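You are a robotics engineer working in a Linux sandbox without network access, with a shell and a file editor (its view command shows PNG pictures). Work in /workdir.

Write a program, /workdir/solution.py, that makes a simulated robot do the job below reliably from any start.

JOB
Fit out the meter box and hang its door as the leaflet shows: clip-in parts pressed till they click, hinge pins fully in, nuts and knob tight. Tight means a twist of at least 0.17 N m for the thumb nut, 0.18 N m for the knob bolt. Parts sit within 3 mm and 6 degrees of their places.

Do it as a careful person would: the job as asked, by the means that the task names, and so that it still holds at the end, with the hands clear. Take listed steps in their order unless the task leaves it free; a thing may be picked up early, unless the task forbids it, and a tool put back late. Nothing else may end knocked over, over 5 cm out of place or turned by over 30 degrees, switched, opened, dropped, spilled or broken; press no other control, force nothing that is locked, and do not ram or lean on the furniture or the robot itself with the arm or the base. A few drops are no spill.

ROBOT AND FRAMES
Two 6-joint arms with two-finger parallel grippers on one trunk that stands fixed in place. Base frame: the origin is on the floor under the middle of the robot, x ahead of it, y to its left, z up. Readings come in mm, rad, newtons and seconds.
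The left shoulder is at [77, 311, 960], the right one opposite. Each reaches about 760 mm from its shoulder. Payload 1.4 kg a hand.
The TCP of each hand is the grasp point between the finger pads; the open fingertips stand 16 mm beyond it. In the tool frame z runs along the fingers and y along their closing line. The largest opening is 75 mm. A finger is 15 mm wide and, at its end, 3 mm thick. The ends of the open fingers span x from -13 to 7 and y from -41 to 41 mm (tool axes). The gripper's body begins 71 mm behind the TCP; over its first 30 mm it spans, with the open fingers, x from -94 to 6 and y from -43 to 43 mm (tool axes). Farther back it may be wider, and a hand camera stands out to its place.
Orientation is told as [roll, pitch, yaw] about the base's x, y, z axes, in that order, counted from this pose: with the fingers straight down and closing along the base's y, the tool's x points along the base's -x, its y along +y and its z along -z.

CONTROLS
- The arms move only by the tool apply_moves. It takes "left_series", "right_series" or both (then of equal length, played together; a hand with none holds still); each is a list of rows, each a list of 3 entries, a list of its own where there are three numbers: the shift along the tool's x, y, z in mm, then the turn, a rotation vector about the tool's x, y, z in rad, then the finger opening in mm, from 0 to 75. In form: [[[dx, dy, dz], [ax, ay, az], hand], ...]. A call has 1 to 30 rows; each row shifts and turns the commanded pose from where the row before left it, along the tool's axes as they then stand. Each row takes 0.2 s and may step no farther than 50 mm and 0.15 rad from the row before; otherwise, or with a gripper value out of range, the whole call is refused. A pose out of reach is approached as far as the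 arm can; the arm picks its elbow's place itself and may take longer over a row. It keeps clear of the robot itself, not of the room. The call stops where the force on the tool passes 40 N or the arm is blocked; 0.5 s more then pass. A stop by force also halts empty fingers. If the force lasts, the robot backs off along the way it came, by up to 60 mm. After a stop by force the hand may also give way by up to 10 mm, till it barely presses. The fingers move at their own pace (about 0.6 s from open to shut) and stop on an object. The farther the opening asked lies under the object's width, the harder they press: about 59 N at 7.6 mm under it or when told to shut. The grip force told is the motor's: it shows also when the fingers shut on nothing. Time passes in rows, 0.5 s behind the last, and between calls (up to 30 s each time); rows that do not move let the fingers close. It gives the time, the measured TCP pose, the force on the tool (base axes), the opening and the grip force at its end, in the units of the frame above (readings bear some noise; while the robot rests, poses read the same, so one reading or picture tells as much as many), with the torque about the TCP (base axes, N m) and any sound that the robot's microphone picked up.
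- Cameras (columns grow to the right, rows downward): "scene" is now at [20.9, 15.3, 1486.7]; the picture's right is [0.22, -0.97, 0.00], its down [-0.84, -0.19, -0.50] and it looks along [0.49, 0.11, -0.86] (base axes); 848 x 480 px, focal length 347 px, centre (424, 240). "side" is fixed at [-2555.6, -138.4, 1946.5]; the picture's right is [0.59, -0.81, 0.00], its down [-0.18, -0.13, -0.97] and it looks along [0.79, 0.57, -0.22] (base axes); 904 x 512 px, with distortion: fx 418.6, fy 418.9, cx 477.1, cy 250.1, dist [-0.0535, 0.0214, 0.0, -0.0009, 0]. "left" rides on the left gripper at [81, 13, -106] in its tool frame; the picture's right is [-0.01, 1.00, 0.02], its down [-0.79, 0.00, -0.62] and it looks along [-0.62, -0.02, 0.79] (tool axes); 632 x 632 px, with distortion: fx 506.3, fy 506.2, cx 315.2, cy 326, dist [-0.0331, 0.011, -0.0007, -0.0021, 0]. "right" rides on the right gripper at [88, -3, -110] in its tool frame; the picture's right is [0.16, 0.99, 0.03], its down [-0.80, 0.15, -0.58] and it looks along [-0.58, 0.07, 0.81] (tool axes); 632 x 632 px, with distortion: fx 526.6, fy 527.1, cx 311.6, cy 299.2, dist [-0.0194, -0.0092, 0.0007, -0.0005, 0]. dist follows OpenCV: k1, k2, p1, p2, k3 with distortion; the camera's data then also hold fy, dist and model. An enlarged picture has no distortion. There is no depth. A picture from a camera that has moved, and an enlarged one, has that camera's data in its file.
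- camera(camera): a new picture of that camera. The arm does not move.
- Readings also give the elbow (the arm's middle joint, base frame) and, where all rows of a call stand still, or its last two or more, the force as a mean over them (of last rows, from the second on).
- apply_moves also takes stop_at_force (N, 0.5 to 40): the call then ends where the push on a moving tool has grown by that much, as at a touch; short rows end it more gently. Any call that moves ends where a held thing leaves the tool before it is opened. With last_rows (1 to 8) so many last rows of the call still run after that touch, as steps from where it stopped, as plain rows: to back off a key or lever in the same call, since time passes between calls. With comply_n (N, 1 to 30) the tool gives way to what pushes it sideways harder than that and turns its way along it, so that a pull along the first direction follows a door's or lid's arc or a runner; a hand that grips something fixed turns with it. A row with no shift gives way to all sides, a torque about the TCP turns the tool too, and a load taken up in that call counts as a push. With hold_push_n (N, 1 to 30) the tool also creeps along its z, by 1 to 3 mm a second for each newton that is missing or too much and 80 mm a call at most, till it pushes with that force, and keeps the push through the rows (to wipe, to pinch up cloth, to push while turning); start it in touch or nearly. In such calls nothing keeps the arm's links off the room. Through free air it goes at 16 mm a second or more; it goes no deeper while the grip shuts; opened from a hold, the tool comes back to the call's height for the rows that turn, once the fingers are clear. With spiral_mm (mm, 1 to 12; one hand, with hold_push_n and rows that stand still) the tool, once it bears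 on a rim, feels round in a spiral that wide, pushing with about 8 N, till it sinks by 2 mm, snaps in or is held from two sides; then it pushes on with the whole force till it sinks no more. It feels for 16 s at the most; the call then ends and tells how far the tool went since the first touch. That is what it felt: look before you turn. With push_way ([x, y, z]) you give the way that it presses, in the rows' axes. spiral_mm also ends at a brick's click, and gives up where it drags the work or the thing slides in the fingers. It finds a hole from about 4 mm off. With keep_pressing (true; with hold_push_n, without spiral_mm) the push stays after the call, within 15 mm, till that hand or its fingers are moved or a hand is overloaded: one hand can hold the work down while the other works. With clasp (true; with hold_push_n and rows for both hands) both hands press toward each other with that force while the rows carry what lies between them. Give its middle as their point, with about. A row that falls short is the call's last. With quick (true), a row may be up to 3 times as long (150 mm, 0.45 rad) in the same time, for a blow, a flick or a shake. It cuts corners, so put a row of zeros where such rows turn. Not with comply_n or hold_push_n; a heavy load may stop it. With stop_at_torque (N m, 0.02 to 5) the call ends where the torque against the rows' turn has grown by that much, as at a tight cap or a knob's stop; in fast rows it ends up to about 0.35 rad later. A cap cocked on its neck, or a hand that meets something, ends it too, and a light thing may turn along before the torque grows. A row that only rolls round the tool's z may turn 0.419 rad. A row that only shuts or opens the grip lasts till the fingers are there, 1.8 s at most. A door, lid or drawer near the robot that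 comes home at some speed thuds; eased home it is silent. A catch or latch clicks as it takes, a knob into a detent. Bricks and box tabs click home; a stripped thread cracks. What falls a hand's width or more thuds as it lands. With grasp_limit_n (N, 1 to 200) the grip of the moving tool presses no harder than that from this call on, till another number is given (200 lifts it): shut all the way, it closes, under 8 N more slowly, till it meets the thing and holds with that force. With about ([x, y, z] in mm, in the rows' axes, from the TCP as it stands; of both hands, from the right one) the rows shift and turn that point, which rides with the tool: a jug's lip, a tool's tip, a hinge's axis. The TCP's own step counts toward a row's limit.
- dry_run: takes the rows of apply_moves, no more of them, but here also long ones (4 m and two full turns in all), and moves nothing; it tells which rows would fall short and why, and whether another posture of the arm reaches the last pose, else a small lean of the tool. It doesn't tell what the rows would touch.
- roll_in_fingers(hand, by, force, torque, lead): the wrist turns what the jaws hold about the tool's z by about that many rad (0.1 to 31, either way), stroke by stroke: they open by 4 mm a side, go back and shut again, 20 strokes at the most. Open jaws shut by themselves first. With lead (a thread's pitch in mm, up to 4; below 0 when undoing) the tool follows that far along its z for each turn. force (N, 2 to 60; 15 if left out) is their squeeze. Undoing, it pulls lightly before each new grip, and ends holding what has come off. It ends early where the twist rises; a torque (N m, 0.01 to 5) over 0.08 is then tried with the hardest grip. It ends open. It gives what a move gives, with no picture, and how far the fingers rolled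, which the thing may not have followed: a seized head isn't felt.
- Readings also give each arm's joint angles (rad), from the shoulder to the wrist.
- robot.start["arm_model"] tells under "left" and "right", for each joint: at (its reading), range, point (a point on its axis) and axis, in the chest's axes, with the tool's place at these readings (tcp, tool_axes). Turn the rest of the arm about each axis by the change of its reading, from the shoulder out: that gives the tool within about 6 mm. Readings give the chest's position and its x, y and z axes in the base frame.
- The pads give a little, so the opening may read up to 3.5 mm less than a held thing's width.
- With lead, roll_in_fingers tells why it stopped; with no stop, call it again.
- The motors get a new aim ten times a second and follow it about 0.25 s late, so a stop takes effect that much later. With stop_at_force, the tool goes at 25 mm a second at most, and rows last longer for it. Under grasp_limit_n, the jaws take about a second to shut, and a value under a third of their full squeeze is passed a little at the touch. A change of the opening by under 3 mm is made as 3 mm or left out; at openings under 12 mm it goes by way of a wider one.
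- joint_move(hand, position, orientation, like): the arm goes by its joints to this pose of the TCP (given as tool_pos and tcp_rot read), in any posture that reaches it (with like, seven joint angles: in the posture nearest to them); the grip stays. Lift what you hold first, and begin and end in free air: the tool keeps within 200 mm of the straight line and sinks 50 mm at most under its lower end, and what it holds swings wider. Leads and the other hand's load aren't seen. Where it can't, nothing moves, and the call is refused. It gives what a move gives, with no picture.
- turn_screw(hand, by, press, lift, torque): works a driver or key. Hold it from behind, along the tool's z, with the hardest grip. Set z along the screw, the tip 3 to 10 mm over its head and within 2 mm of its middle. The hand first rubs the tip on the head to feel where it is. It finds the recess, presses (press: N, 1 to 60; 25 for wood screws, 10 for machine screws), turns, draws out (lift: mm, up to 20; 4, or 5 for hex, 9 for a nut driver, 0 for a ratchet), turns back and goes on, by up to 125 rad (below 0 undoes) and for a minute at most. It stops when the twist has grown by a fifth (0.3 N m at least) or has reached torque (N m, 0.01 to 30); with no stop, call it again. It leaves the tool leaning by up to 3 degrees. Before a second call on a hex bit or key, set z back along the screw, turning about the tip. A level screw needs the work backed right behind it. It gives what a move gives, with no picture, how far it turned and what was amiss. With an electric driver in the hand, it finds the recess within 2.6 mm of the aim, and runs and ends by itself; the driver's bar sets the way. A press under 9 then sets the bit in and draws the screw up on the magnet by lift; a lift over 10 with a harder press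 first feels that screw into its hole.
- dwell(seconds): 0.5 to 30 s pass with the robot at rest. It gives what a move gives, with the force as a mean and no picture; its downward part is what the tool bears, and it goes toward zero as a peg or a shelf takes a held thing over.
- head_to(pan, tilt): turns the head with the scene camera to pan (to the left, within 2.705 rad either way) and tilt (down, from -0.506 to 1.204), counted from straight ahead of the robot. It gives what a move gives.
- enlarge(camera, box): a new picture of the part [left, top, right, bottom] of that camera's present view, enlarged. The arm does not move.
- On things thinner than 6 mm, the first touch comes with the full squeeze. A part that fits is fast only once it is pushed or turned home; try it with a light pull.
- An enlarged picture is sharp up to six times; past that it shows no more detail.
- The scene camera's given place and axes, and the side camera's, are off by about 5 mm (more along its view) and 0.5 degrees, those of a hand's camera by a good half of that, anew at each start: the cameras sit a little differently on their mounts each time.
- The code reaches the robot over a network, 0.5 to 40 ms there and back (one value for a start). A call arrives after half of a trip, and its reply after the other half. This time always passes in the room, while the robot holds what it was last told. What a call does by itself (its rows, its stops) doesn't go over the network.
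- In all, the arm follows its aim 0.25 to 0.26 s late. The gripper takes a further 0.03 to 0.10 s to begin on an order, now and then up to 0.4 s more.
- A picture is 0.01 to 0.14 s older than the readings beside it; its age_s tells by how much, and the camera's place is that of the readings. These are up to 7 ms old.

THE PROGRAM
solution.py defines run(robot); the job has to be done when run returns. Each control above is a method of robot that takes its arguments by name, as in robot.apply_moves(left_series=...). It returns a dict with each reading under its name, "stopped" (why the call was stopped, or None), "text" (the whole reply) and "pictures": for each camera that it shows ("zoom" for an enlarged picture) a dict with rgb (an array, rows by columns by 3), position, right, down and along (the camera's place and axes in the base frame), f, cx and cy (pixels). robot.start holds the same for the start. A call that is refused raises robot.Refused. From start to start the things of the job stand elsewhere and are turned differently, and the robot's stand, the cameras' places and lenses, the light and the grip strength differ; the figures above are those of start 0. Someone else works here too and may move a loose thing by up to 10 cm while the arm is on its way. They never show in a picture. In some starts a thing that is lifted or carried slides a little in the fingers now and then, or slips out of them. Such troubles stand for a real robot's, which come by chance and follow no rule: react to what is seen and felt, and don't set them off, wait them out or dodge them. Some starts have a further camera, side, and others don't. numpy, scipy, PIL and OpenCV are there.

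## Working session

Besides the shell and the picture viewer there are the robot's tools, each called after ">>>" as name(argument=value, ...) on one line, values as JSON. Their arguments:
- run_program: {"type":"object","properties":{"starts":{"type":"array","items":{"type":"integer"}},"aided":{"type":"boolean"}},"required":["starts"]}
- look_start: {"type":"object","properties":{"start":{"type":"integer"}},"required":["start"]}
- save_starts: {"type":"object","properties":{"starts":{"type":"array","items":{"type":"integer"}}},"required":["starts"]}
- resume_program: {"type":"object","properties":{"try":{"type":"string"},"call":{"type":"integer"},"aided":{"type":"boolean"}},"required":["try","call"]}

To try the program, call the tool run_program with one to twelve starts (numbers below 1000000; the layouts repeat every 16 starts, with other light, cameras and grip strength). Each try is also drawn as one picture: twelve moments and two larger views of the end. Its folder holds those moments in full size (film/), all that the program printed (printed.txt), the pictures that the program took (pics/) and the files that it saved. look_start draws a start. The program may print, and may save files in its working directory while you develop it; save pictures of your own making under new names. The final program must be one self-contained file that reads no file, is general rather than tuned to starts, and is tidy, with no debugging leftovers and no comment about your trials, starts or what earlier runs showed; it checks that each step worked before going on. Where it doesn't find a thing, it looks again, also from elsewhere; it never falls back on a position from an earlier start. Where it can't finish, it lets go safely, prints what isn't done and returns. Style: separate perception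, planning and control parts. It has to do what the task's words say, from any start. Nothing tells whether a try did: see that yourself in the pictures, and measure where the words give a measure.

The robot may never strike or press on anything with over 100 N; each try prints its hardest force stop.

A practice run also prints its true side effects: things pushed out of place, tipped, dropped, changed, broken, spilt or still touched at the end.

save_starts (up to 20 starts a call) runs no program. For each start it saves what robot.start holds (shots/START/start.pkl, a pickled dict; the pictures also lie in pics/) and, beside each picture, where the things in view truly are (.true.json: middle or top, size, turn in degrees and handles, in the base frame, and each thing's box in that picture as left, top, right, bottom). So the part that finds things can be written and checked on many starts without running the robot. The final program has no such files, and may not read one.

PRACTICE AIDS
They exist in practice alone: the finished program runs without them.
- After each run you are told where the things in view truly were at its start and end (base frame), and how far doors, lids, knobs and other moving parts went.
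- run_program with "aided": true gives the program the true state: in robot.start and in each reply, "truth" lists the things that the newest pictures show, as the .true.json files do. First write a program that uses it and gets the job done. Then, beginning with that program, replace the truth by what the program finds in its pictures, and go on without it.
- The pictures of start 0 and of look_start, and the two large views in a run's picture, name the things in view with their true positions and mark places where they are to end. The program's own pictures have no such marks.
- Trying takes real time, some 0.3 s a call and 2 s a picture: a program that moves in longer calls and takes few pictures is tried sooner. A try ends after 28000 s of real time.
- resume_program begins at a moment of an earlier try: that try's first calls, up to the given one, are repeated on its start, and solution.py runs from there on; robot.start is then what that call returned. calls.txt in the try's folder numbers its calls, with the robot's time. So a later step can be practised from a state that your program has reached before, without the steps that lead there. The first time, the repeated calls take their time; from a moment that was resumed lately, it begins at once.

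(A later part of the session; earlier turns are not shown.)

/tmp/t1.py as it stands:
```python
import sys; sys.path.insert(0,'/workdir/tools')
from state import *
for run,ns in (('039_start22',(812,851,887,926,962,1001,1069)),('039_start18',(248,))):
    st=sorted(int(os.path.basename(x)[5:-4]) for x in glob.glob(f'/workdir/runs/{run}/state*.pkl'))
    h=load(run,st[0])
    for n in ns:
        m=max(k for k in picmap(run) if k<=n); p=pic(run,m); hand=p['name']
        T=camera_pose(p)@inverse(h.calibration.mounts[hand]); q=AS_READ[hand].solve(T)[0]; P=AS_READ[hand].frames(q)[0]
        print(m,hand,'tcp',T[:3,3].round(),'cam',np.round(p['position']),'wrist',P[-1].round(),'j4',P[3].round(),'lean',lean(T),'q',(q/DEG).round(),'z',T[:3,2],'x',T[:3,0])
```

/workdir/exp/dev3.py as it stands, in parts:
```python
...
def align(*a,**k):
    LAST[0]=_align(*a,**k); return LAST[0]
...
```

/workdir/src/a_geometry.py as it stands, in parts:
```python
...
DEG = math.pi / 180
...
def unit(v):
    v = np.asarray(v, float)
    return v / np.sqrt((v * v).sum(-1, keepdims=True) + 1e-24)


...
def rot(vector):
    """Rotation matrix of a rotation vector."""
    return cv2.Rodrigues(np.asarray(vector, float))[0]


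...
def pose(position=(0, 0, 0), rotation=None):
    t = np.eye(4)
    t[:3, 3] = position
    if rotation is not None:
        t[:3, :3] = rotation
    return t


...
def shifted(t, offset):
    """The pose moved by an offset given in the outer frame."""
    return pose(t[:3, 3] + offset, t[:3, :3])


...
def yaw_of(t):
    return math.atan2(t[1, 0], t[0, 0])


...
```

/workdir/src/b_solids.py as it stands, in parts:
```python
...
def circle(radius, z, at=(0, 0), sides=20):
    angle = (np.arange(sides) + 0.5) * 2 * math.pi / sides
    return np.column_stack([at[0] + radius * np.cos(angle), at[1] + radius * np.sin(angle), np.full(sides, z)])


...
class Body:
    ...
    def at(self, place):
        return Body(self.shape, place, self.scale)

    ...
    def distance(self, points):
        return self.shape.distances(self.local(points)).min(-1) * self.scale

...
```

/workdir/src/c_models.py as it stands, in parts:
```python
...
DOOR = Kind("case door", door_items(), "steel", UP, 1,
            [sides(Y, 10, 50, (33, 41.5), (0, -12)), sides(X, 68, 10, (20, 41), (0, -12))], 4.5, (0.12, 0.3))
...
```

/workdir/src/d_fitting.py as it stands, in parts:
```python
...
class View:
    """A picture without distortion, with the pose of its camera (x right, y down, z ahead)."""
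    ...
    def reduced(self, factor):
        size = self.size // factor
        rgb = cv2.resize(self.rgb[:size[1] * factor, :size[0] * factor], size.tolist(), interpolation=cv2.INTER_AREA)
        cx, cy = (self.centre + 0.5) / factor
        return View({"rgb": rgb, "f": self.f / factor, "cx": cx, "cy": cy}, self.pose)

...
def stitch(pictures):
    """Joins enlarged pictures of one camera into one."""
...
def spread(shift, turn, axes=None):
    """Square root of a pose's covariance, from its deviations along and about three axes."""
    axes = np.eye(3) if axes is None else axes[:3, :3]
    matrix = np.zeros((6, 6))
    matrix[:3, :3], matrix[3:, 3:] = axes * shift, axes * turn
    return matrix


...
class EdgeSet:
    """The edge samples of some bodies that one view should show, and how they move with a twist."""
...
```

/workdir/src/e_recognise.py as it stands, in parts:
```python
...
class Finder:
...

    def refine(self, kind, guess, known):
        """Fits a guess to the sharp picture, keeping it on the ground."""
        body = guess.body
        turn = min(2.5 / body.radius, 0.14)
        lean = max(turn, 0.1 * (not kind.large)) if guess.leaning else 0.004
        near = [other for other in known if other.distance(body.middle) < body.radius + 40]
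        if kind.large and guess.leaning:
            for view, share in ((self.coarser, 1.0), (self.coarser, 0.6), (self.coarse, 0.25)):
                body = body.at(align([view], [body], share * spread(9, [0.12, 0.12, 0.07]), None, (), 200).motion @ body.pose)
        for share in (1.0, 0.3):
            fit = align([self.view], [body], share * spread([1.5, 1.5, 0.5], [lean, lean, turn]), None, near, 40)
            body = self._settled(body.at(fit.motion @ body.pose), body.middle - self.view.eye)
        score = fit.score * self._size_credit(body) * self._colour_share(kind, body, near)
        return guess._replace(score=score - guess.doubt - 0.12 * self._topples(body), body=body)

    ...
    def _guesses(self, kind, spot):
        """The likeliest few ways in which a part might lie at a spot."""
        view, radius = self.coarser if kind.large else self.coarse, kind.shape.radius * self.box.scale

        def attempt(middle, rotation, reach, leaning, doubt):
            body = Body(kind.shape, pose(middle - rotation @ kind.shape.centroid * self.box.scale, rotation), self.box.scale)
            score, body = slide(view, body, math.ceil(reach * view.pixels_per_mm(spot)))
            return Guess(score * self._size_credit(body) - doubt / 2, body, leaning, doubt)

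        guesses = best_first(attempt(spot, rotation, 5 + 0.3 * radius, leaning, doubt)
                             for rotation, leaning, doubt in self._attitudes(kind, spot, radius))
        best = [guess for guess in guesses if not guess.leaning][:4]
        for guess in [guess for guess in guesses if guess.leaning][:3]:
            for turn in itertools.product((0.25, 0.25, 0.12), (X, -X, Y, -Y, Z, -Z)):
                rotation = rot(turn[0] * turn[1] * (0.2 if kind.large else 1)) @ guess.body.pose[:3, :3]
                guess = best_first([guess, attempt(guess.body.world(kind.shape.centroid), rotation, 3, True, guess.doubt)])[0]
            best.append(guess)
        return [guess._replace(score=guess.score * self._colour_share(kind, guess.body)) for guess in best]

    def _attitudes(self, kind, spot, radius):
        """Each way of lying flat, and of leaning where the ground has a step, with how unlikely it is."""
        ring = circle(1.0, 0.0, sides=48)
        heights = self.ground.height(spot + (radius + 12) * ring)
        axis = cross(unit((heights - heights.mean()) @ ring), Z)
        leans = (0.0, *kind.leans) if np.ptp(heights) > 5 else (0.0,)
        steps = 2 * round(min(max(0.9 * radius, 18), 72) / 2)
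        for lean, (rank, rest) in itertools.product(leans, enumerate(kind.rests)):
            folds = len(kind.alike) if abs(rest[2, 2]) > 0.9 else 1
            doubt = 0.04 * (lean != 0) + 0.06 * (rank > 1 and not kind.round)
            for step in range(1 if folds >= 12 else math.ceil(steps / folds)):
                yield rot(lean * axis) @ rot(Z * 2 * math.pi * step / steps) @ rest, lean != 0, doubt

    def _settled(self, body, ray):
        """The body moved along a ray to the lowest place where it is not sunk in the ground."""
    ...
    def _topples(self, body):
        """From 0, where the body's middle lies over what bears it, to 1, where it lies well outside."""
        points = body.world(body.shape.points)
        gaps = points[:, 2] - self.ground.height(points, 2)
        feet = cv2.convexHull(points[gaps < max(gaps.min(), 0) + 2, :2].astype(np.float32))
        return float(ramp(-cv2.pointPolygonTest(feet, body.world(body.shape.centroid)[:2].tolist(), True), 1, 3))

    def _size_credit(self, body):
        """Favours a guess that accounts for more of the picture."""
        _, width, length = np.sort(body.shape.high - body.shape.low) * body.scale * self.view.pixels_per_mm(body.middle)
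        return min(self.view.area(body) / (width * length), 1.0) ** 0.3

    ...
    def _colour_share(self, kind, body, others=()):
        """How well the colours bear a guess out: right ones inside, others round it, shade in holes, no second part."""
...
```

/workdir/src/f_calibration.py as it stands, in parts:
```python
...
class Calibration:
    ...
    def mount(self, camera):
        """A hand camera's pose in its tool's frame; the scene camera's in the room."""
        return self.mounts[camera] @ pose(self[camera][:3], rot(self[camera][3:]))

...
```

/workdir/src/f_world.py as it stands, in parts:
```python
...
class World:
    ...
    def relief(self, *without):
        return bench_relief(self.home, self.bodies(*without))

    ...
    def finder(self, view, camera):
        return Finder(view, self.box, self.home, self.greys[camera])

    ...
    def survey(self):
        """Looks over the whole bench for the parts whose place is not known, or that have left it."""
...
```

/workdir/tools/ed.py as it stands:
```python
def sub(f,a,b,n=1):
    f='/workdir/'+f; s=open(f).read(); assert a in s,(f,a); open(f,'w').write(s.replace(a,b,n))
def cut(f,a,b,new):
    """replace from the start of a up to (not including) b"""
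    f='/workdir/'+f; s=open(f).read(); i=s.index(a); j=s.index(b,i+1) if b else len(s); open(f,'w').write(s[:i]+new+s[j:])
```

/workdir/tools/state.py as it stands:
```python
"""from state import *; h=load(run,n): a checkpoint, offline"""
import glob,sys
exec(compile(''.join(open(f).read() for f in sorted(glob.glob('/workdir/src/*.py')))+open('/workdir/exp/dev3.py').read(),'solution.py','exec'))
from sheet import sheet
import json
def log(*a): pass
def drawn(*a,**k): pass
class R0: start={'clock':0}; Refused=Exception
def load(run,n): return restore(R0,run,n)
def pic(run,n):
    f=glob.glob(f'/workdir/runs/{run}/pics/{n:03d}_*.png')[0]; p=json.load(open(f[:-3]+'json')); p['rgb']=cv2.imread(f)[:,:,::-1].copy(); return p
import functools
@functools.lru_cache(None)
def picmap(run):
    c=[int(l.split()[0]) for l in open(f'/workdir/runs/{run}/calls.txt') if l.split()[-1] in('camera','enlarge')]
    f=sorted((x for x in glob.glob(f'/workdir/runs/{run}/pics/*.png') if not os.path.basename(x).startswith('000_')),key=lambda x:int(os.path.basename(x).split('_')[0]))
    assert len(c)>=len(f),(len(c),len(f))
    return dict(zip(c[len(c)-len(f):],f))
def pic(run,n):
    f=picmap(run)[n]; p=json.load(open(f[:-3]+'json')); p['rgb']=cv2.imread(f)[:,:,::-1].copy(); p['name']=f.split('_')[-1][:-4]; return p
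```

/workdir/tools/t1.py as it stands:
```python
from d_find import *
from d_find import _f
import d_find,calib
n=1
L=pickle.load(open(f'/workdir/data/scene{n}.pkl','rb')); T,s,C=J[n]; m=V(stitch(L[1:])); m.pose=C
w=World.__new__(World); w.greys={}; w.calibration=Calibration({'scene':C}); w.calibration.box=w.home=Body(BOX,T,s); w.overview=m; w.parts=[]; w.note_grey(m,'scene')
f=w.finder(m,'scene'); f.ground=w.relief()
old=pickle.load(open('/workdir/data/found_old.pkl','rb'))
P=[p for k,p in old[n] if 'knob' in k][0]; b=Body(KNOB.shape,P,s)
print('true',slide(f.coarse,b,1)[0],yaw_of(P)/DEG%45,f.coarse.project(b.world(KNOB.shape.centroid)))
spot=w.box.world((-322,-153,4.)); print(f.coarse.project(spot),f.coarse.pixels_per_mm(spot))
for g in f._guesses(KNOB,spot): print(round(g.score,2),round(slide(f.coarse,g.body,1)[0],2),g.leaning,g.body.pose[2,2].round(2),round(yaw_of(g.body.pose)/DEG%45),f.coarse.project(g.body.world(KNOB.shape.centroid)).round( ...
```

```bash
cd /workdir && cat src/g_planning.py
```

```text
# ======================================================================================
# Planning: grasps, places to set a part down between grasps, and ways through the air.
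# ======================================================================================

HOVER, STROKE_STEP, STROKE_PLAY = 28.0, 7.5 * DEG, 12.0
PARKED = {hand: AS_READ[hand].forward((pan, -0.55, 1.85, 1.4, 0, 0)) for hand, pan in zip(HANDS, (0.6, -0.15))}
WORKING_DISTANCE, LONGEST_PULL = 470.0, 150.0
WALL_GRIPS, WALL_CONTACT = (-85, 85), {True: (FINGER_FRONT, 0, -18), False: (-6, 0, FINGERTIP)}
HIDING_PLACES = (-300, -70, 0), (-70, -70, 0), (-80, 125, 0), (80, 125, 0), (70, -70, 0), (300, -70, 0)
Grasp = collections.namedtuple("Grasp", "hand tool width")
Transfer = collections.namedtuple("Transfer", "grasp place final")


def touches(body, tool, balls, shifts):
    """For each shift of the tool, whether the balls that ride on it touch a body."""
    return (body.distance(apply(tool, balls[:, :3]) + np.asarray(shifts)[:, None]) <= balls[:, 3]).any(1)


@functools.lru_cache(maxsize=None)
def grasp_table(kind, scale):
    """All sound grasps on a kind: the tool's poses in the part's frame, the widths and how poorly each holds.

    The same list is repeated for each turn that leaves the part alike.
    """
    body, rows, folds = Body(kind.shape, np.eye(4), scale), [], len(kind.alike)
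    grid = np.array(list(itertools.product(np.linspace(-0.45, 0.45, 10), repeat=2)))
    for hold in kind.holds:
        along, height, width, middle = cross(hold.across, hold.up), hold.height, hold.width * scale, hold.middle * scale
        face = middle + grid @ np.array([along * min(hold.length, 30), hold.up * height]) * scale
        balls, angles = gripper_balls(round(width + 2)), np.arange(0, 360 / (folds if hold.across is Z else 1), 7.5) * DEG
        ways_round = (1,) if folds > 1 and hold.up is Z else (1, -1)
        for angle, way, depth in itertools.product(angles, ways_round, (0, 2, 4, 6.5, 10)):
            rotation = frame(way * hold.across, math.sin(angle) * along - math.cos(angle) * hold.up)
            tool = pose(middle - rotation @ (0, 0, FINGERTIP - depth), rotation)
            x, _, z = apply(inverse(tool), face).T
            on_pad = (z < FINGERTIP) & (z > -5) & (x < FINGER_FRONT) & (x > -6 - 0.5 * (FINGERTIP - z))
            area = on_pad.mean() * min(hold.length, 30) * height
            if area > 25 and not touches(body, tool, balls, [0 * Z])[0]:
                cramped = sum(touches(body, tool, balls, miss * np.array([X, -X, Z]) @ rotation.T).any() for miss in (1.5, 3))
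                scant = ramp(area, min(0.95 * hold.length * height, 150), 25)
                rows.append((tool, width, 2.5 * (cramped + scant) + 2 * (hold.across is Z)))
    tools, widths, flaws = map(np.array, zip(*rows))
    return (kind.alike[:, None] @ tools).reshape(-1, 4, 4), *np.tile([widths, flaws], len(kind.alike))


def lifted(tools, height, axis=Z):
    tools = np.array(tools)
    tools[..., :3, 3] += height * axis
    return tools


def way_out(tool):
    """The steepest way up that runs along the fingers' pads."""
    return unit(Z - tool[2, 1] * tool[:3, 1])


def pressing_pose(body, tool, opening):
    """From a grasp on a body, the pose in which the fingertips stand on its top, and the point where they do."""
    axis = body.pose[:3, 2]
    edge = np.clip(-60 * axis @ tool[:3, 0], -FINGER_FRONT, FINGER_FRONT), 0, FINGERTIP
    along = unit(cross(tool[:3, 1], axis))
    tool = shifted(tool, along * ((body.pose[:3, 3] - apply(tool, edge)) @ along))
    shifts = np.arange(45, -1, -0.25)[:, None] * axis
    tool = shifted(tool, shifts[touches(body, tool, gripper_balls(round(opening)), shifts).argmax()])
    return tool, apply(tool, edge)


def room_within(home, points):
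    """How far points keep from the leaflet behind the box, the wall at the bench's end, the robot's deck and its trunk."""
    x, y, z = np.moveaxis(home.local(points), -1, 0)
    room = np.minimum(np.maximum(BOARD_Y[1] + 12 + 0.2 * z - y, np.abs(x) - 300), 610 - x)
    x, y, z = np.moveaxis(points, -1, 0)
    return np.minimum.reduce([room, np.maximum(x - 175, z - 860), np.hypot(x - 60, np.maximum(np.abs(y) - 300, 0)) - 60])


class Space:
    """The room that the hands have: over the relief and within the bounds."""

    MARGINS = (0, 1, 2, 3, 4, 6, 8, 11, 15, 19, 24, 30, 38, 48)

    def __init__(self, relief, home, chains):
        self.relief, self.home, self.chains = relief, home, chains

    def balls(self, hand, opening, load=None):
        balls = gripper_balls(round(opening), self.chains[hand].camera).copy()
        balls[:, 3] += 0.015 * np.linalg.norm(balls[:, ::2] - (0, FINGERTIP), axis=1)
        if load is None:
            return balls
        points = load.world(load.shape.points[thin_out(len(load.shape.points), 200)])
        return np.vstack([balls, np.column_stack([points, np.zeros(len(points))])])

    def clearance(self, tools, balls, steps=(-2, 0, 1, 2, 3, 5)):
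        """For each tool pose, how far the balls keep from the relief (up to the last step), and from the bounds."""
        points = (balls[:, :3] @ np.swapaxes(tools[:, :3, :3], 1, 2) + tools[:, None, :3, 3]).astype(np.float32)
        cells, free = self.relief.cells(points), np.full(points.shape[:2], -999.0, np.float32)
        over = points[..., 2] - balls[:, 3].astype(np.float32) - np.float32(self.relief.bench)
        for step in steps:
            margins = np.abs(np.subtract.outer(balls[:, 3] + step, self.MARGINS)).argmin(1)
            for number in np.unique(margins):
                some = np.flatnonzero(margins == number)
                heights = self.relief.grown(self.MARGINS[number]).ravel()[cells[:, some]]
                free[:, some] = np.maximum(free[:, some], np.minimum(over[:, some] - heights / np.float32(10), step))
        return np.column_stack([free.min(1), (room_within(self.home, points) - balls[:, 3]).min(1)])

    def blindness(self, hand, tools, target):
        """For each tool pose, from 0 to 1, how badly the hand's camera sees a point."""
        eyes = tools[:, :3, :3] @ self.chains[hand].camera + tools[:, :3, 3]
        rays = target + np.linspace(0.08, 0.9, 50)[:, None, None] * (eyes - target)
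        hidden = ramp((self.relief.height(rays, 1) - rays[..., 2]).max(0), -2, 4)
        return np.maximum(hidden, ramp(unit(eyes - target)[:, 2], 0.45, 0.1))

    def route(self, hand, start, goal, opening, load=None):
        """Joint waypoints from one posture to another, by the lowest way that keeps clear."""
        chain, balls, steps = self.chains[hand], self.balls(hand, opening, load), (0, 3, 6, 12)
        ends = np.array([chain.forward(start), chain.forward(goal)])
        at_ends = self.clearance(ends, balls, steps)
        best, least = None, math.inf
        for between in detours(chain, ends):
            corners = [start, *between, goal]
            path = np.vstack([np.linspace(a, b, 2 + int(sweep(b - a) / 14)) for a, b in zip(corners, corners[1:])])
            tools, deck_room = chain.forward(path), chain.deck_room(path)
            away = np.linalg.norm(tools[:, None, :3, 3] - ends[:, :3, 3], axis=2)
            needed = np.minimum((at_ends - 2.5 + 0.15 * np.maximum(away - 60, 0)[..., None]).min(1), 11)
            lack = max((needed - self.clearance(tools, balls, steps)).max(), min(*deck_room[[0, -1]], 16) - 2 - deck_room.min())
            if lack < least:
                best, least = corners, lack
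            if lack <= 0:
                break
        return best if least < 8 else None

    def pose_costs(self, hand, joints, tools, opening):
        """For each tool pose, a cost: the way from a posture, and more if it is hard to reach, leans or is cramped."""
        postures, margins = self.chains[hand].solve(tools)
        costs = np.array([sweep(posture - joints) for posture in postures]) + 2e4 * np.maximum(0.16 - margins, 0)
        costs += 1e3 * ramp(tools[:, 2, 2], -0.5, 0)
        free, some = np.full(len(tools), -np.inf), np.argsort(costs)[:200]
        free[some] = self.clearance(tools[some], self.balls(hand, opening)).min(1)
        return costs + 400 * np.maximum(2 - free, 0)

    def roomy_opening(self, hand, tool, width):
        """A wide opening for a grasp that still leaves the fingers room, and that room."""
        openings = [min(width + spare, 75) for spare in (5, 7, 9, 12, 16)]
        rooms = [self.clearance(tool[None], self.balls(hand, opening)).min() for opening in openings]
        return max(zip(openings, rooms), key=lambda pair: 0.3 * pair[0] + min(pair[1], 4.0))


def detours(chain, ends):
    """Postures to pass through between two tool poses: none, then ever higher ones, and nearer to the robot."""
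    yield []
    for rise, back in sorted(itertools.product((0, 20, 45, 75, 110, 150), (0, 50, 110)), key=sum):
        height = ends[:, 2, 3].max() + rise
        ups = [chain.reach_for(lifted(end, (height - end[2, 3]) * share)) for end in ends for share in (0.5, 1)]
        backs = [chain.reach_for(shifted(chain.forward(up), -back * X)) for up in ups[1::2] if back]
        yield [ups[0], ups[1], *backs, ups[3], ups[2]]


class Planner:
    """Finds the cheapest chain of picks and puts that takes a part from where it lies to one of some places."""

    PICK_COST = 4.0

    def __init__(self, kind, scale, space, failed=()):
        self.tools, self.widths, flaws = grasp_table(kind, scale)
        self.space, self.middle, self.folds = space, kind.shape.middle * scale, len(kind.alike)
        self.flaws = flaws + np.random.default_rng(len(failed)).uniform(0, len(failed), (2, len(flaws)))
        for grasp in failed:
            unlike = (((self.tools[:, 2] - grasp.tool[2]) / [0.3, 0.3, 0.3, 4]) ** 2).sum(1)
            self.flaws[HANDS.index(grasp.hand)] += 2 * np.exp(-unlike) * (self.widths == grasp.width)

    def _reach_costs(self, place, approach):
        """For each hand and grasp, the cost of the postures at a place and at the start of the approach to it."""
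        tools = place @ self.tools
        costs = np.full((2, len(tools)), np.inf)
        some = np.flatnonzero(tools[:, 2, 2] < -0.1)
        lean = np.arccos(-tools[some, 2, 2].clip(-1, 1))
        lean = lean ** 2 + 3 * ramp(lean, 0.95, 1.45)
        for number, hand in enumerate(HANDS):
            if norm(place[:2, 3] - ARM_BASE[hand][:2]) < 820:
                there, before = self.space.chains[hand].solve([tools[some], lifted(tools[some], 1, approach)])[1]
                margin = np.minimum(there, before + 0.02)
                costs[number, some] = np.where(margin > 0.09, 2 * ramp(margin, 0.25, 0.09) + lean, np.inf)
        return costs

    def _crowding_costs(self, place, costs, spare):
        """Adds the costs of coming close to things, with the fingers opened by `spare`, and of a poor view."""
        for (number, hand), width in itertools.product(enumerate(HANDS), np.unique(self.widths)):
            some = np.flatnonzero(np.isfinite(costs[number]) & (self.widths == width))
            balls = self.space.balls(hand, min(width + spare, 75))
            if len(some):
                costs[number, some], before = np.inf, costs[number].copy()
                some = some[self.space.clearance(place @ self.tools[some], balls[::-5], (0,)).min(1) >= 0]
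                free = self.space.clearance(place @ self.tools[some], balls).min(1)
                blind = self.space.blindness(hand, lifted(place @ self.tools[some], 15), apply(place, self.middle) + 5 * Z)
                costs[number, some] = before[some] + np.where(free > 0, 4 * ramp(free, 4.5, 0) ** 2, np.inf) + 6 * blind
        return costs

    def first_transfer(self, start, goals, stops, approach):
        """The first pick and put of the best chain, or None.

        `stops` are places where the part may be set down; the goals are come at from a shift of `approach`.
        """
        places, approaches = [start, *goals, *stops], [HOVER * Z] + [approach] * len(goals) + [HOVER * Z] * len(stops)
        costs = np.array([self._reach_costs(*pair) for pair in zip(places, approaches)]) + self.flaws / 2
        tilts = np.abs((np.array(places)[:, None, 2, :3] * self.tools[:, :3, 1]).sum(-1))
        costs[0] += np.where(tilts[0] < 0.65, 6 * tilts[0] ** 2, np.inf)
        costs[1 + len(goals):] += np.where(tilts[1 + len(goals):, None] < 0.1, 0, np.inf)
        by_turn, checked = costs.reshape(len(places), 2, self.folds, -1), set()
        while True:
            chain = self._cheapest_chain(by_turn.min(2).reshape(len(places), -1), len(goals))
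            if not chain:
                return None
            fresh = {0, *(place for _, place in chain)} - checked
            if not fresh:
                number, index = divmod(chain[0][0], by_turn.shape[3])
                pick, put = self.tools[index::by_turn.shape[3]][by_turn[[0, chain[0][1]], number, :, index].argmin(1)]
                grasp = Grasp(HANDS[number], pick, self.widths[index])
                return Transfer(grasp, places[chain[0][1]] @ put @ inverse(pick), len(chain) == 1)
            for place in fresh:
                self._crowding_costs(places[place], costs[place], 5 if 0 < place <= len(goals) else 7)
            checked |= fresh

    def _cheapest_chain(self, costs, goal_count):
        """Pairs of grasp and place that lead from place 0 to a goal."""
        to_go = np.full(len(costs), np.inf)
        to_go[1:1 + goal_count] = 0
        stages = []
        for _ in range(4):
            onward = costs + to_go[:, None]
            totals = costs + onward.min(0) + self.PICK_COST
            to_go = totals.min(1)
            stages.append((to_go[0], totals.argmin(1), onward))
            to_go[0] = np.inf
            if min(stage[0] for stage in stages) < to_go.min() + self.PICK_COST:
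                break
        length = int(np.argmin([stage[0] for stage in stages]))
        chain, place = [], 0
        for _, grasps, onward in stages[length::-1] if np.isfinite(stages[length][0]) else []:
            chain.append((grasps[place], int(onward[:, grasps[place]].argmin())))
            place = chain[-1][1]
        return chain


def turning_stroke(kind, scale, place, space):
    """The best hand, and its tool's poses through one clockwise stroke, to turn a part about its upright axis."""
    tools, widths, flaws = grasp_table(kind, scale)
    some = (tools[:, 0, 1] > 0.999) & (tools[:, 2, 2] < -0.6) & (flaws < flaws.min() + 1.2)
    count = round(2 * math.pi / STROKE_STEP)
    turns = place @ np.array([pose(rotation=rot(-Z * k * STROKE_STEP)) for k in range(count)])
    best, most = None, -math.inf
    for hand, (tool, flaw) in itertools.product(HANDS, zip(tools[some], flaws[some])):
        poses = turns @ tool
        good = space.chains[hand].solve([poses, lifted(poses, 15)])[1].min(0) > 0.13
        if good.sum() > 4:
            good[good] = space.clearance(poses[good], space.balls(hand, widths[0] + STROKE_PLAY)).min(1) > 0.9
            lengths = [min(np.argmin(np.append(np.roll(good, -first), False)), 25) for first in range(count)]
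            first = int(np.argmax(lengths))
            merit = math.log(lengths[first] + 1) - 0.7 * flaw - 2.0 * math.acos(max(-tool[2, 2], 0) - 1e-9)
            if lengths[first] > 4 and merit > most:
                best, most = (hand, np.roll(poses, -first, 0)[:lengths[first]], widths[0]), merit
    return best


def resting_places(kind, box, relief, near):
    """Ways to set a part down on free spots of the board: before each arm, between them and near a point."""
    top = box.world((0, 0, BOARD_TOP))[2]
    flat = np.abs(relief.bench + relief.grown(0) / 10 - top) < 1
    room = cv2.distanceTransform(flat.astype(np.uint8), cv2.DIST_L2, 3)[::4, ::4]
    spots = np.moveaxis(np.indices(room.shape), 0, -1) * 4 + relief.CORNER
    radius = kind.shape.radius * box.scale
    places = []
    for wish in ((450, 250), (430, 0), (450, -250), near[:2]):
        cost = np.linalg.norm(spots - wish, axis=2) - 6 * np.minimum(room, radius + 30) + 1e4 * (room < radius + 4)
        best = np.unravel_index(cost.argmin(), cost.shape)
        for rest, yaw in itertools.product(kind.stands if cost[best] < 5e3 else [], np.arange(0, 360, 30)):
            if rest[2, 2] > 0.9 and yaw * len(kind.alike) >= 360:
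                continue
            body = Body(kind.shape, pose(rotation=rot(Z * yaw * DEG) @ rest), box.scale)
            places.append(shifted(body.pose, np.append(spots[best] - body.middle[:2], top - body.corners[:, 2].min())))
    return places


def wide_resting_places(kind, box, home, relief):
    """Ways to lay the fuse board or the door down so that it lies firm: on the board, or across the box's rim."""
    corners = kind.shape.pieces[0].corners[:4] * box.scale
    outline = np.vstack([np.linspace(a, b, int(norm(b - a) / 3)) for a, b in zip(corners, np.roll(corners, -1, 0))])
    inside = np.vstack([outline[::4] * share for share in np.linspace(0.1, 1, 10)])
    spots = np.array(list(itertools.product(range(350, 651, 30), range(-450, 541, 30), [0])))
    places = []
    for yaw, level in itertools.product(np.arange(0, 180, 15) * DEG + yaw_of(box.pose), (BOARD_TOP, RIM)):
        turn, height = rot(Z * yaw), box.world((0, 0, level))[2]
        tops = relief.height(spots[:, None] + inside @ turn.T, 8).max(1)
        for spot in spots[np.abs(tops - height) < 1]:
            rim = spot + outline @ turn.T
            feet = rim[relief.height(rim, 1) > height - 1, :2].astype(np.float32)
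            if len(feet) > 2 and cv2.pointPolygonTest(cv2.convexHull(feet), spot[:2].tolist(), True) > 22:
                if room_within(home, rim + height * Z).min() > 5:
                    places += [pose(spot + height * Z, turn @ rot(Z * half)) for half in (0, math.pi)]
    return places


def wall_pose(chain, box, x, pulling):
    """A pose in which the shut fingers hook behind the box's front wall, or else point at its face."""
    spot = box.world((x, -100.4, RIM) if pulling else (x, -102, 30))
    outward = unit(chain.outward(spot) + (0 if pulling else 2) * box.pose[:3, 1])
    angles = np.array(list(itertools.product(np.arange(0.1, 0.9, 0.03), [0]) if pulling
                           else itertools.product(np.arange(0.9, 1.1, 0.03), np.arange(0, 0.7, 0.1))))
    turns = [rot(math.copysign(slant, x) * Z) @ frame(-box.pose[:3, 0], math.sin(lean) * outward - math.cos(lean) * Z)
             for lean, slant in angles]
    tools = [pose(spot - turn @ WALL_CONTACT[pulling], turn) for turn in turns]
    margins = chain.solve([tools, lifted(tools, 20)])[1].min(0)
    return tools[np.argmax(np.minimum(margins, 0.14) - 0.01 * angles.sum(1))]


def viewing_poses(mount, box, spot, distance):
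    """Many tool poses from which a hand's camera looks at a spot from about a distance, and from a safe height."""
    random, tools = np.random.default_rng(0), []
    for _ in range(2500):
        rotation = rot(Z * random.uniform(-1.9, 1.9)) @ rot(np.append(random.uniform(-0.6, 0.6, 2), 0)) @ TOOL_DOWN
        sight = apply(mount, distance * random.uniform((-0.1, -0.1, 0.8), (0.1, 0.1, 1.2)) - 35 * Y)
        tools.append(pose(spot - rotation @ sight, rotation))
    return np.array([tool for tool in tools if tool[2, 3] > box.world((0, 0, RIM))[2] + 0.5 * distance - 85])


def unlike_postures(chain, tools, count):
    """Of the tool poses that are well within reach, up to so many postures that are as unlike as can be."""
    joints, margins = chain.solve(tools.reshape(-1, 4, 4))
    joints, chosen = joints[margins > 0.22], []
    for _ in range(min(count, len(joints))):
        distances = np.linalg.norm((joints[:, None] - (chosen or [np.median(joints, 0)])) * [2, 2, 1, 1, 1, 0.5], axis=2)
        chosen.append(joints[distances.min(1).argmax() if chosen else distances.argmin()])
    return chosen
```

```bash
cd /workdir/tools && export OMP_NUM_THREADS=1 && python3 - <<'E'
from ed import *
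f='src/e_recognise.py'
sub(f,"""            for step in range(1 if folds >= 12 else math.ceil(steps / folds)):
                yield rot(lean * axis) @ rot(Z * 2 * math.pi * step / steps) @ rest, lean != 0, doubt
""","""            count = 1 if folds >= 12 else max(math.ceil(steps / folds), 5)
            for turn in np.linspace(0, 2 * math.pi / folds, count, endpoint=False):
                yield rot(lean * axis) @ rot(turn * Z) @ rest, lean != 0, doubt
""")
sub(f,"if not guess.leaning][:4]","if not guess.leaning][:5]")
E
python3 t1.py; python3 d_find.py 1 10; cp ../data/found_old.pkl ../data/found.pkl; timeout 420 python3 d_plan.py 0 3 6 7
```

```text
true 0.49227047543233743 35.6098924368753 [472.54 233.65]
[471.71 233.02] 0.9475736822210209
0.37 0.49 False 1.0 36 [472. 234.] 0.28
0.35 0.46 False 1.0 18 [473. 234.] 0.28
0.31 0.46 False 0.47 0 [472. 226.] 0.13
0.31 0.46 False 0.47 20 [471. 228.] 0.16
0.32 0.46 False 1.0 0 [471. 231.] 0.18
0.36 0.55 True 0.76 28 [472. 229.] 0.07
0.37 0.55 True 0.73 27 [472. 229.] -0.01
0.34 0.51 True 0.49 14 [471. 228.] 0.05
 1 r11 r46 r48 do 59|6 bo 67|- me 58|- wi 74|- bo 33|28 sw 62|24 co 72|- ca 67 63 57|- li 61|4 gr 75 57|22 gr 77|- nu 76 70|- bo 28|11 28s
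10 r5 r52 r50 do 65|3 bo 64|- me 61|- wi 83|- bo 38|33 sw 62|19 co 80|- ca 59 55 53|15 li 55|- gr 75 70|14 gr 62|- nu 60 34|- bo 40|5 nu 34|18 30s
 0 x 470 y  73 gr:L7>8 nu:L23>23 | gr:L7>8 gr:L0>0 gr:L0>0 bo:R30>30 nu:L8>8(l135@0) nu:R7>8(r150@8) ca:R30>60 ca:R0>0R30>60 ca:R0>0R52>38R23>23 li:R22>23 sw:R22>68L8>8 me:R0>0L30>30 co:R30>30 do:L7>8 pi:L38>40 pi:L30>30R22>62 bo:L0>0(l180@0) wi:L8>8 26s
 3 x 502 y 134 gr:L15>15 gr:R7>8 nu:R7>8 | gr:L0>0 gr:L0>0 gr:R0>0L15>15 bo:R22>23L0>0 nu:L7>8(l120@0) nu:L30>30(l90@8) ca:R22>22R30>60 ca:R30>60 ca:R23>68L23>23 li:L0>0 sw:R15>15L30>30 me:L15>15 co:L22>23 do:L22>23 pi:L33>41 pi:L8>75 bo:L0>0(l180@0) wi:L8>8 13s
 6 x 508 y  47 ca:R52>38 ca:R71>22 gr:L0>0 nu:R15>15 nu:L53>38 | gr:L0>0 gr:L8>8 gr:L0>0 bo:R22>22L30>30 nu:L8>8(l105@0) nu:R15>15(r82@15) ca:R38>38 ca:R30>30 ca:R0>0R52>38R30>30 li:R23>23 sw:R0>0R38>52L23>23 me:L30>30 co:R30>30 do:L22>23 pi:L38>47 pi:L0>0R45>47 bo:L0>0(l180@0) wi:L22>23 17s
 7 x 470 y  -5 wi:L10>15 co:R18>8 ca:R14>45 gr:R0>0 nu:L15>15 | gr:L0>0 gr:R0>0 gr:L0>0 bo:R23>22 nu:L8>8(l135@0) nu:R8>8(r142@0) ca:R23>23 ca:R0>0R30>60 ca:R7>8R30>60R15>15 li:R0>0 sw:R0>0R38>52L15>15 me:R30>30 co:R0>0R30>30 do:L23>23 pi:L30>33 pi:L7>7R45>45 bo:L0>0(l180@0) wi:L23>23 16s
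```

```bash
cd /workdir/tools && export OMP_NUM_THREADS=1 && cat > t2.py <<'E'
from state import *
import time
def log(*a): print(*a)
import state; state.log=log
run='039_start19'
h=load(run,1315); w=h.world
for p in w.parts: p.trace=p.hunch=None
view=View(stitch([pic(run,n) for n in range(1332,1350)]),w.calibration.mount('scene'))
w.scene_view=lambda p:view
door=[p for p in w.parts if p.kind is DOOR][0]; print(door.body and door.body.middle,door.fitted)
door.body=None; door.fitted=None
t=time.time(); w.survey(); print(time.time()-t)
b=door.body or door.hunch.body
print(b.middle,yaw_of(b.pose)/DEG,math.acos(b.pose[2,2])/DEG)
v=view.reduced(2); im=v.rgb.copy(); e=EdgeSet(v,[b],(),np.zeros(3),3000)
for u in e.pixels: cv2.circle(im,tuple((u*16).astype(int)),10,(255,0,255),-1,cv2.LINE_AA,4)
cv2.imwrite('/tmp/s.jpg',im[:,:,::-1])
E
python3 t2.py
```

```text
[539.96 422.02 765.33] None
   find case door [(0.29, array([545., 394., 795.]))]
   find case door [(0.29, array([545., 394., 795.]))]
survey missing []
6.953482627868652
[544.67 393.76 794.89] 135.17871436270556 10.999191086508839
```

View /tmp/s.jpg

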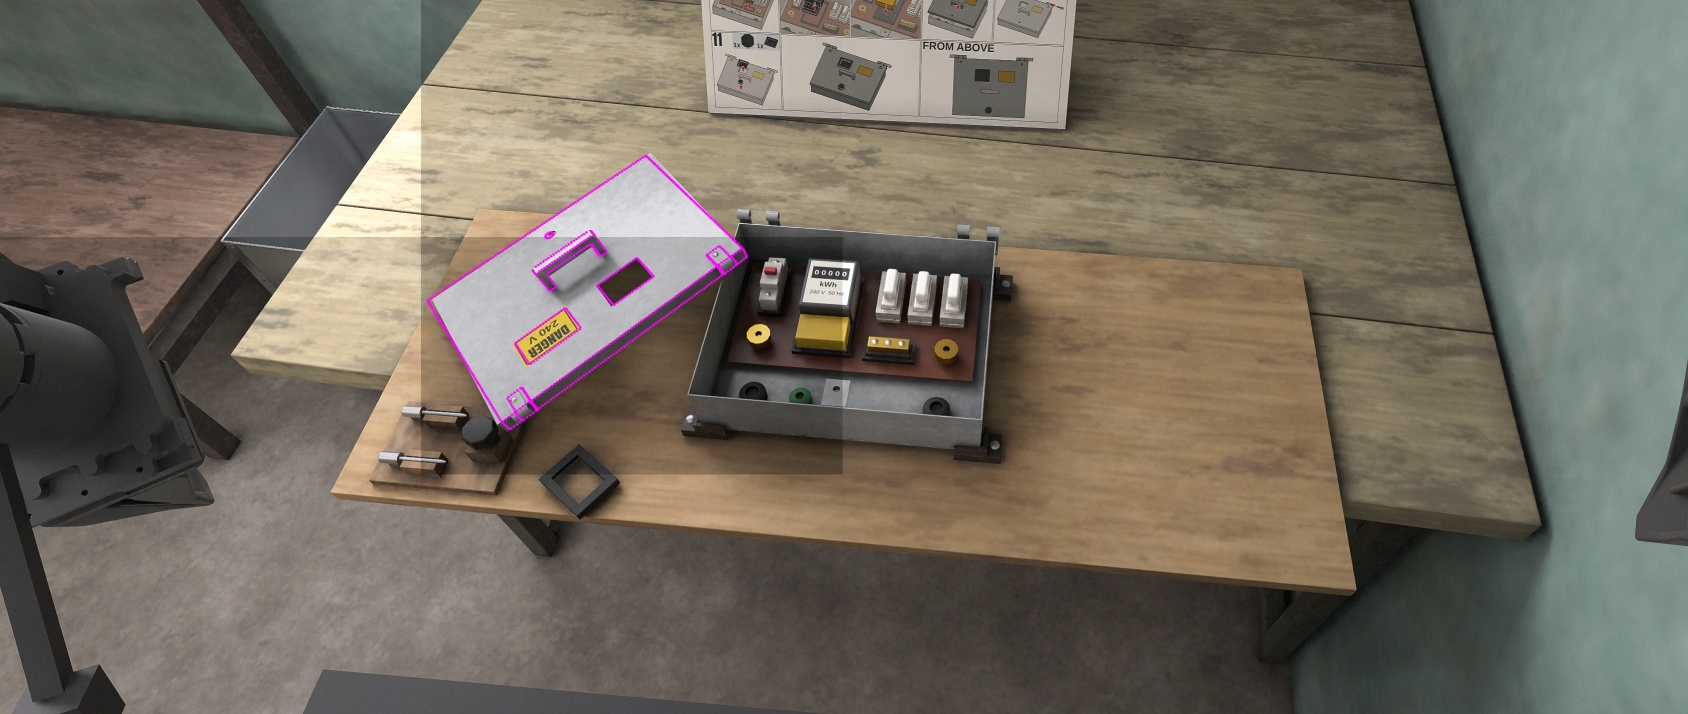

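```bash
cd /workdir/tools && export OMP_NUM_THREADS=1 && python3 - <<'E'
from ed import *
f='src/e_recognise.py'
sub(f,"""            for view, share in ((self.coarser, 1.0), (self.coarser, 0.6), (self.coarse, 0.25)):
                body = body.at(align([view], [body], share * spread(9, [0.12, 0.12, 0.07]), None, (), 200).motion @ body.pose)
        for share in (1.0, 0.3):
            fit = align([self.view], [body], share * spread([1.5, 1.5, 0.5], [lean, lean, turn]), None, near, 40)
            body = self._settled(body.at(fit.motion @ body.pose), body.middle - self.view.eye)
""","""            for view, share in ((self.coarser, 1.0), (self.coarser, 0.6), (self.coarse, 0.3), (self.view, 0.15)):
                fit = align([view], [body], share * spread(9, [0.12, 0.12, 0.07]), None, (), 200)
                body = body.at(fit.motion @ body.pose)
        else:
            for share in (1.0, 0.3):
                fit = align([self.view], [body], share * spread([1.5, 1.5, 0.5], [lean, lean, turn]), None, near, 40)
                body = self._settled(body.at(fit.motion @ body.pose), body.middle - self.view.eye)
""")
E
python3 t2.py; cat ../src/f_calibration.py
```

```text
[539.96 422.02 765.33] None
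   find case door [(0.31, array([551., 403., 782.]))]
   find case door [(0.31, array([551., 403., 782.]))]
survey missing []
5.226316690444946
[550.85 403.04 781.74] 133.15409060778327 12.190864872882212


# ======================================================================================
# Perception, part 3: where the hands and the cameras truly are.
# ======================================================================================

PLAY, FLEX = -np.array([0.16, 0.08, 0.05, 0.03, 0.05, 0.06]) * DEG, 0.07
DRIFT = np.append(np.array([0.15, 0.12, 0.15, 0.28, 0.3, 0.3]) * DEG, [1.2, 1.2, 1.2])
Posture = collections.namedtuple("Posture", "reading lead")


class Calibration:
    """A Kalman filter over the box's place and size, the cameras' mounts and the errors of the arms' readings.

    An arm's base stands a little off. A joint's true angle is its reading plus a fixed offset, some play and
    flex against the way it is strained, and a small drift that holds only near the latest look.
    """

    def __init__(self, mounts):
        fields = {"box": (np.zeros(5), [25, 25, 25, 0.04, 0.04]),
                  "scene": (np.zeros(6), [6, 6, 9, 0.01, 0.01, 0.01])}
        for hand in HANDS:
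            fields[hand] = np.zeros(6), [3, 3, 3.5, 0.005, 0.005, 0.005]
            fields[hand, "base"] = np.array([0, 0, 0, 0, -0.4 * DEG, 0]), [4, 4, 4, 0.5 * DEG, 0.5 * DEG, 0]
            fields[hand, "offset"] = np.zeros(6), np.array([1.5, 1.5, 2, 3, 3, 3]) * DEG
            fields[hand, "play"] = PLAY, np.full(6, 0.08 * DEG)
            fields[hand, "drift"] = np.zeros(9), DRIFT
        ends = np.cumsum([len(mean) for mean, _ in fields.values()])
        self.slot = {name: slice(end - len(mean), end) for (name, (mean, _)), end in zip(fields.items(), ends)}
        self.state = np.concatenate([mean for mean, _ in fields.values()])
        self.covariance = np.diag(np.concatenate([deviation for _, deviation in fields.values()]) ** 2)
        self.mounts = mounts

    def __getitem__(self, name):
        return self.state[self.slot[name]]

    @property
    def box(self):
        *position, yaw, scale = self["box"]
        return Body(BOX, pose(position, rot(yaw * Z)), scale)

    @box.setter
    def box(self, body):
        self["box"][:] = *body.pose[:3, 3], yaw_of(body.pose), body.scale

    def mount(self, camera):
        """A hand camera's pose in its tool's frame; the scene camera's in the room."""
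        return self.mounts[camera] @ pose(self[camera][:3], rot(self[camera][3:]))

    def chain(self, hand):
        base = pose(ARM_BASE[hand] + self[hand, "base"][:3] + self[hand, "drift"][6:], rot(self[hand, "base"][3:]))
        return Chain(base, self[hand, "offset"], tuple(np.rint(self.mounts[hand][:3, 3])))

    def error(self, hand, posture):
        """True joint angles less their readings; a posture's lead is how far the command lies ahead of these."""
        offset, slack = self[hand, "offset"], friction(posture.reading)
        strain = np.clip(posture.lead / slack, -1, 1)
        borne = AS_READ[hand].torques(posture.reading + offset, HAND_WEIGHT * Z, HAND_MIDDLE) / STIFFNESS
        flex = FLEX * (borne + posture.lead - strain * slack)
        return offset + self[hand, "drift"][:6] + self[hand, "play"] * strain - flex

    def settle(self, *names):
        """From now on these fields count as known."""
        for name in names:
            self.covariance[self.slot[name]] = self.covariance[:, self.slot[name]] = 0

    def wander(self, hand, way):
        """Forgets a share of an arm's drift, the more the farther (mm) it goes."""
        slot, kept = self.slot[hand, "drift"], math.exp(-way / 300)
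        self.state[slot] *= kept
        self.covariance[slot] *= kept
        self.covariance[:, slot] *= kept
        self.covariance[slot, slot] += (1 - kept ** 2) * np.diag(DRIFT ** 2)

    def _slopes(self, camera, view, pivot):
        """The twist by which things should seem moved in the view, and how that changes with the state."""
        state, here = self.state, pose_twist(view.pose @ inverse(camera()), pivot)
        slopes = np.zeros((6, len(state)))
        for index in np.flatnonzero(np.diag(self.covariance)):
            self.state = state.copy()
            self.state[index] += 1e-6
            slopes[:, index] = (pose_twist(view.pose @ inverse(camera()), pivot) - here) / 1e-6
        self.state = state
        return here, slopes

    def learn(self, camera, view, fit, noise):
        """Takes in a fit of bodies whose places are known but for `noise` (see `spread`).

        `camera()` gives the camera's pose among these bodies by the filter's state.
        """
        noise, before = noise @ noise.T + np.linalg.inv(fit.information + np.diag([1e-4] * 3 + [1] * 3)), self.state
        for _ in range(3 if norm(fit.twist[:3]) > 6 else 1):
            expected, slopes = self._slopes(camera, view, fit.pivot)
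            gain = self.covariance @ slopes.T @ np.linalg.inv(slopes @ self.covariance @ slopes.T + noise)
            self.state = before + gain @ (fit.twist - expected + slopes @ (self.state - before))
        keep = np.eye(len(before)) - gain @ slopes
        self.covariance = keep @ self.covariance @ keep.T + gain @ noise @ gain.T
        view.move_to(camera())

    def observe(self, camera, view, bodies, pivot, noise, least, blockers=()):
        """Fits the bodies to the view and, if the score is at least `least`, learns from that. Gives the fit."""
        slopes = self._slopes(camera, view, pivot)[1]
        doubt = 1.5 * np.linalg.cholesky(slopes @ self.covariance @ slopes.T + noise @ noise.T)
        wide = norm(doubt[:3]) > 12
        fit = align_widely(view, bodies, doubt, pivot, blockers) if wide else align([view], bodies, doubt, pivot, blockers)
        if fit.score >= least:
            self.learn(camera, view, fit, noise)
        return fit
```

```bash
cd /workdir/tools && export OMP_NUM_THREADS=1 && cat >> t2.py <<'E'
f=w.finder(view,'scene'); f.ground=w.relief(door)
for d in (-50,-40,-30,-20,-10,0,10):
    c=b.at(shifted(b.pose,d*unit(b.middle-view.eye)))
    for v,sh in ((f.coarse,.3),(view,.15),(view,.1)):
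        fit=align([v],[c],sh*spread(9,[.12,.12,.07]),None,(),200); c=c.at(fit.motion@c.pose)
    print(d,c.middle,round(yaw_of(c.pose)/DEG,1),round(math.acos(c.pose[2,2])/DEG,1),round(fit.score,2),round(f._colour_share(DOOR,c),2),round(f._size_credit(c),2),f._topples(c), (f._settled(c,-Z).pose-c.pose)[2,3])
E
python3 t2.py
```

```text
[539.96 422.02 765.33] None
   find case door [(0.31, array([551., 403., 782.]))]
   find case door [(0.31, array([551., 403., 782.]))]
survey missing []
4.882360219955444
[550.85 403.04 781.74] 133.15409060778327 12.190864872882212
-50 [526.51 384.04 817.01] 133.3 13.8 0.5 0.91 0.89 1.0 -14.644089726107268
-40 [537.93 389.02 804.  ] 133.3 13.1 0.7 0.92 0.89 0.0 -3.234917798121387
-30 [538.79 389.68 802.78] 133.4 13.0 0.74 0.92 0.89 0.0 -2.245261743996366
-20 [539.48 390.21 801.81] 133.4 12.9 0.74 0.92 0.89 0.0 -1.4314789525790275
-10 [545.37 394.29 793.79] 134.1 12.0 0.52 0.89 0.9 0.0 4.1303928740011315
0 [550.14 402.34 782.92] 133.1 12.3 0.48 0.83 0.9 0.0 15.925109567259028
10 [554.51 407.15 775.32] 133.1 12.0 0.44 0.83 0.9 0.0 21.444691441307555
```

```bash
cd /workdir/tools && export OMP_NUM_THREADS=1 && python3 - <<'E'
from ed import *
f='src/e_recognise.py'
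cut(f,"    def refine(self","        score = fit.score * self._size_credit",'''    def refine(self, kind, guess, known):
        """Fits a guess to the sharp picture, keeping it on the ground."""
        body = guess.body
        turn = min(2.5 / body.radius, 0.14)
        lean = max(turn, 0.1 * (not kind.large)) if guess.leaning else 0.004
        near = [other for other in known if other.distance(body.middle) < body.radius + 40]
        stages = [(self.view, share * spread([1.5, 1.5, 0.5], [lean, lean, turn]), 40) for share in (1.0, 0.3)]
        if kind.large and guess.leaning:
            shares = (self.coarser, 1.0), (self.coarser, 0.6), (self.coarse, 0.4), (self.coarse, 0.3), (self.view, 0.15)
            stages[:1] = [(view, share * spread(9, [0.12, 0.12, 0.07]), 200) for view, share in shares]
        for view, doubt, tries in stages:
            fit = align([view], [body], doubt, None, near, tries)
            body = self._settled(body.at(fit.motion @ body.pose), body.middle - self.view.eye)
''')
E
sed -n '/def refine/,/def recheck/p' ../src/e_recognise.py; python3 t2.py | head -5
```

```text
    def refine(self, kind, guess, known):
        """Fits a guess to the sharp picture, keeping it on the ground."""
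        body = guess.body
        turn = min(2.5 / body.radius, 0.14)
        lean = max(turn, 0.1 * (not kind.large)) if guess.leaning else 0.004
        near = [other for other in known if other.distance(body.middle) < body.radius + 40]
        stages = [(self.view, share * spread([1.5, 1.5, 0.5], [lean, lean, turn]), 40) for share in (1.0, 0.3)]
        if kind.large and guess.leaning:
            shares = (self.coarser, 1.0), (self.coarser, 0.6), (self.coarse, 0.4), (self.coarse, 0.3), (self.view, 0.15)
            stages[:1] = [(view, share * spread(9, [0.12, 0.12, 0.07]), 200) for view, share in shares]
        for view, doubt, tries in stages:
            fit = align([view], [body], doubt, None, near, tries)
            body = self._settled(body.at(fit.motion @ body.pose), body.middle - self.view.eye)
        score = fit.score * self._size_credit(body) * self._colour_share(kind, body, near)
        return guess._replace(score=score - guess.doubt - 0.12 * self._topples(body), body=body)

    def recheck(self, kind, body, known):
[539.96 422.02 765.33] None
   find case door [(0.52, array([541., 391., 800.]))]
survey missing []
3.245246648788452
[540.6  391.07 800.2 ] 133.3850592271826 12.863559415165179
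```

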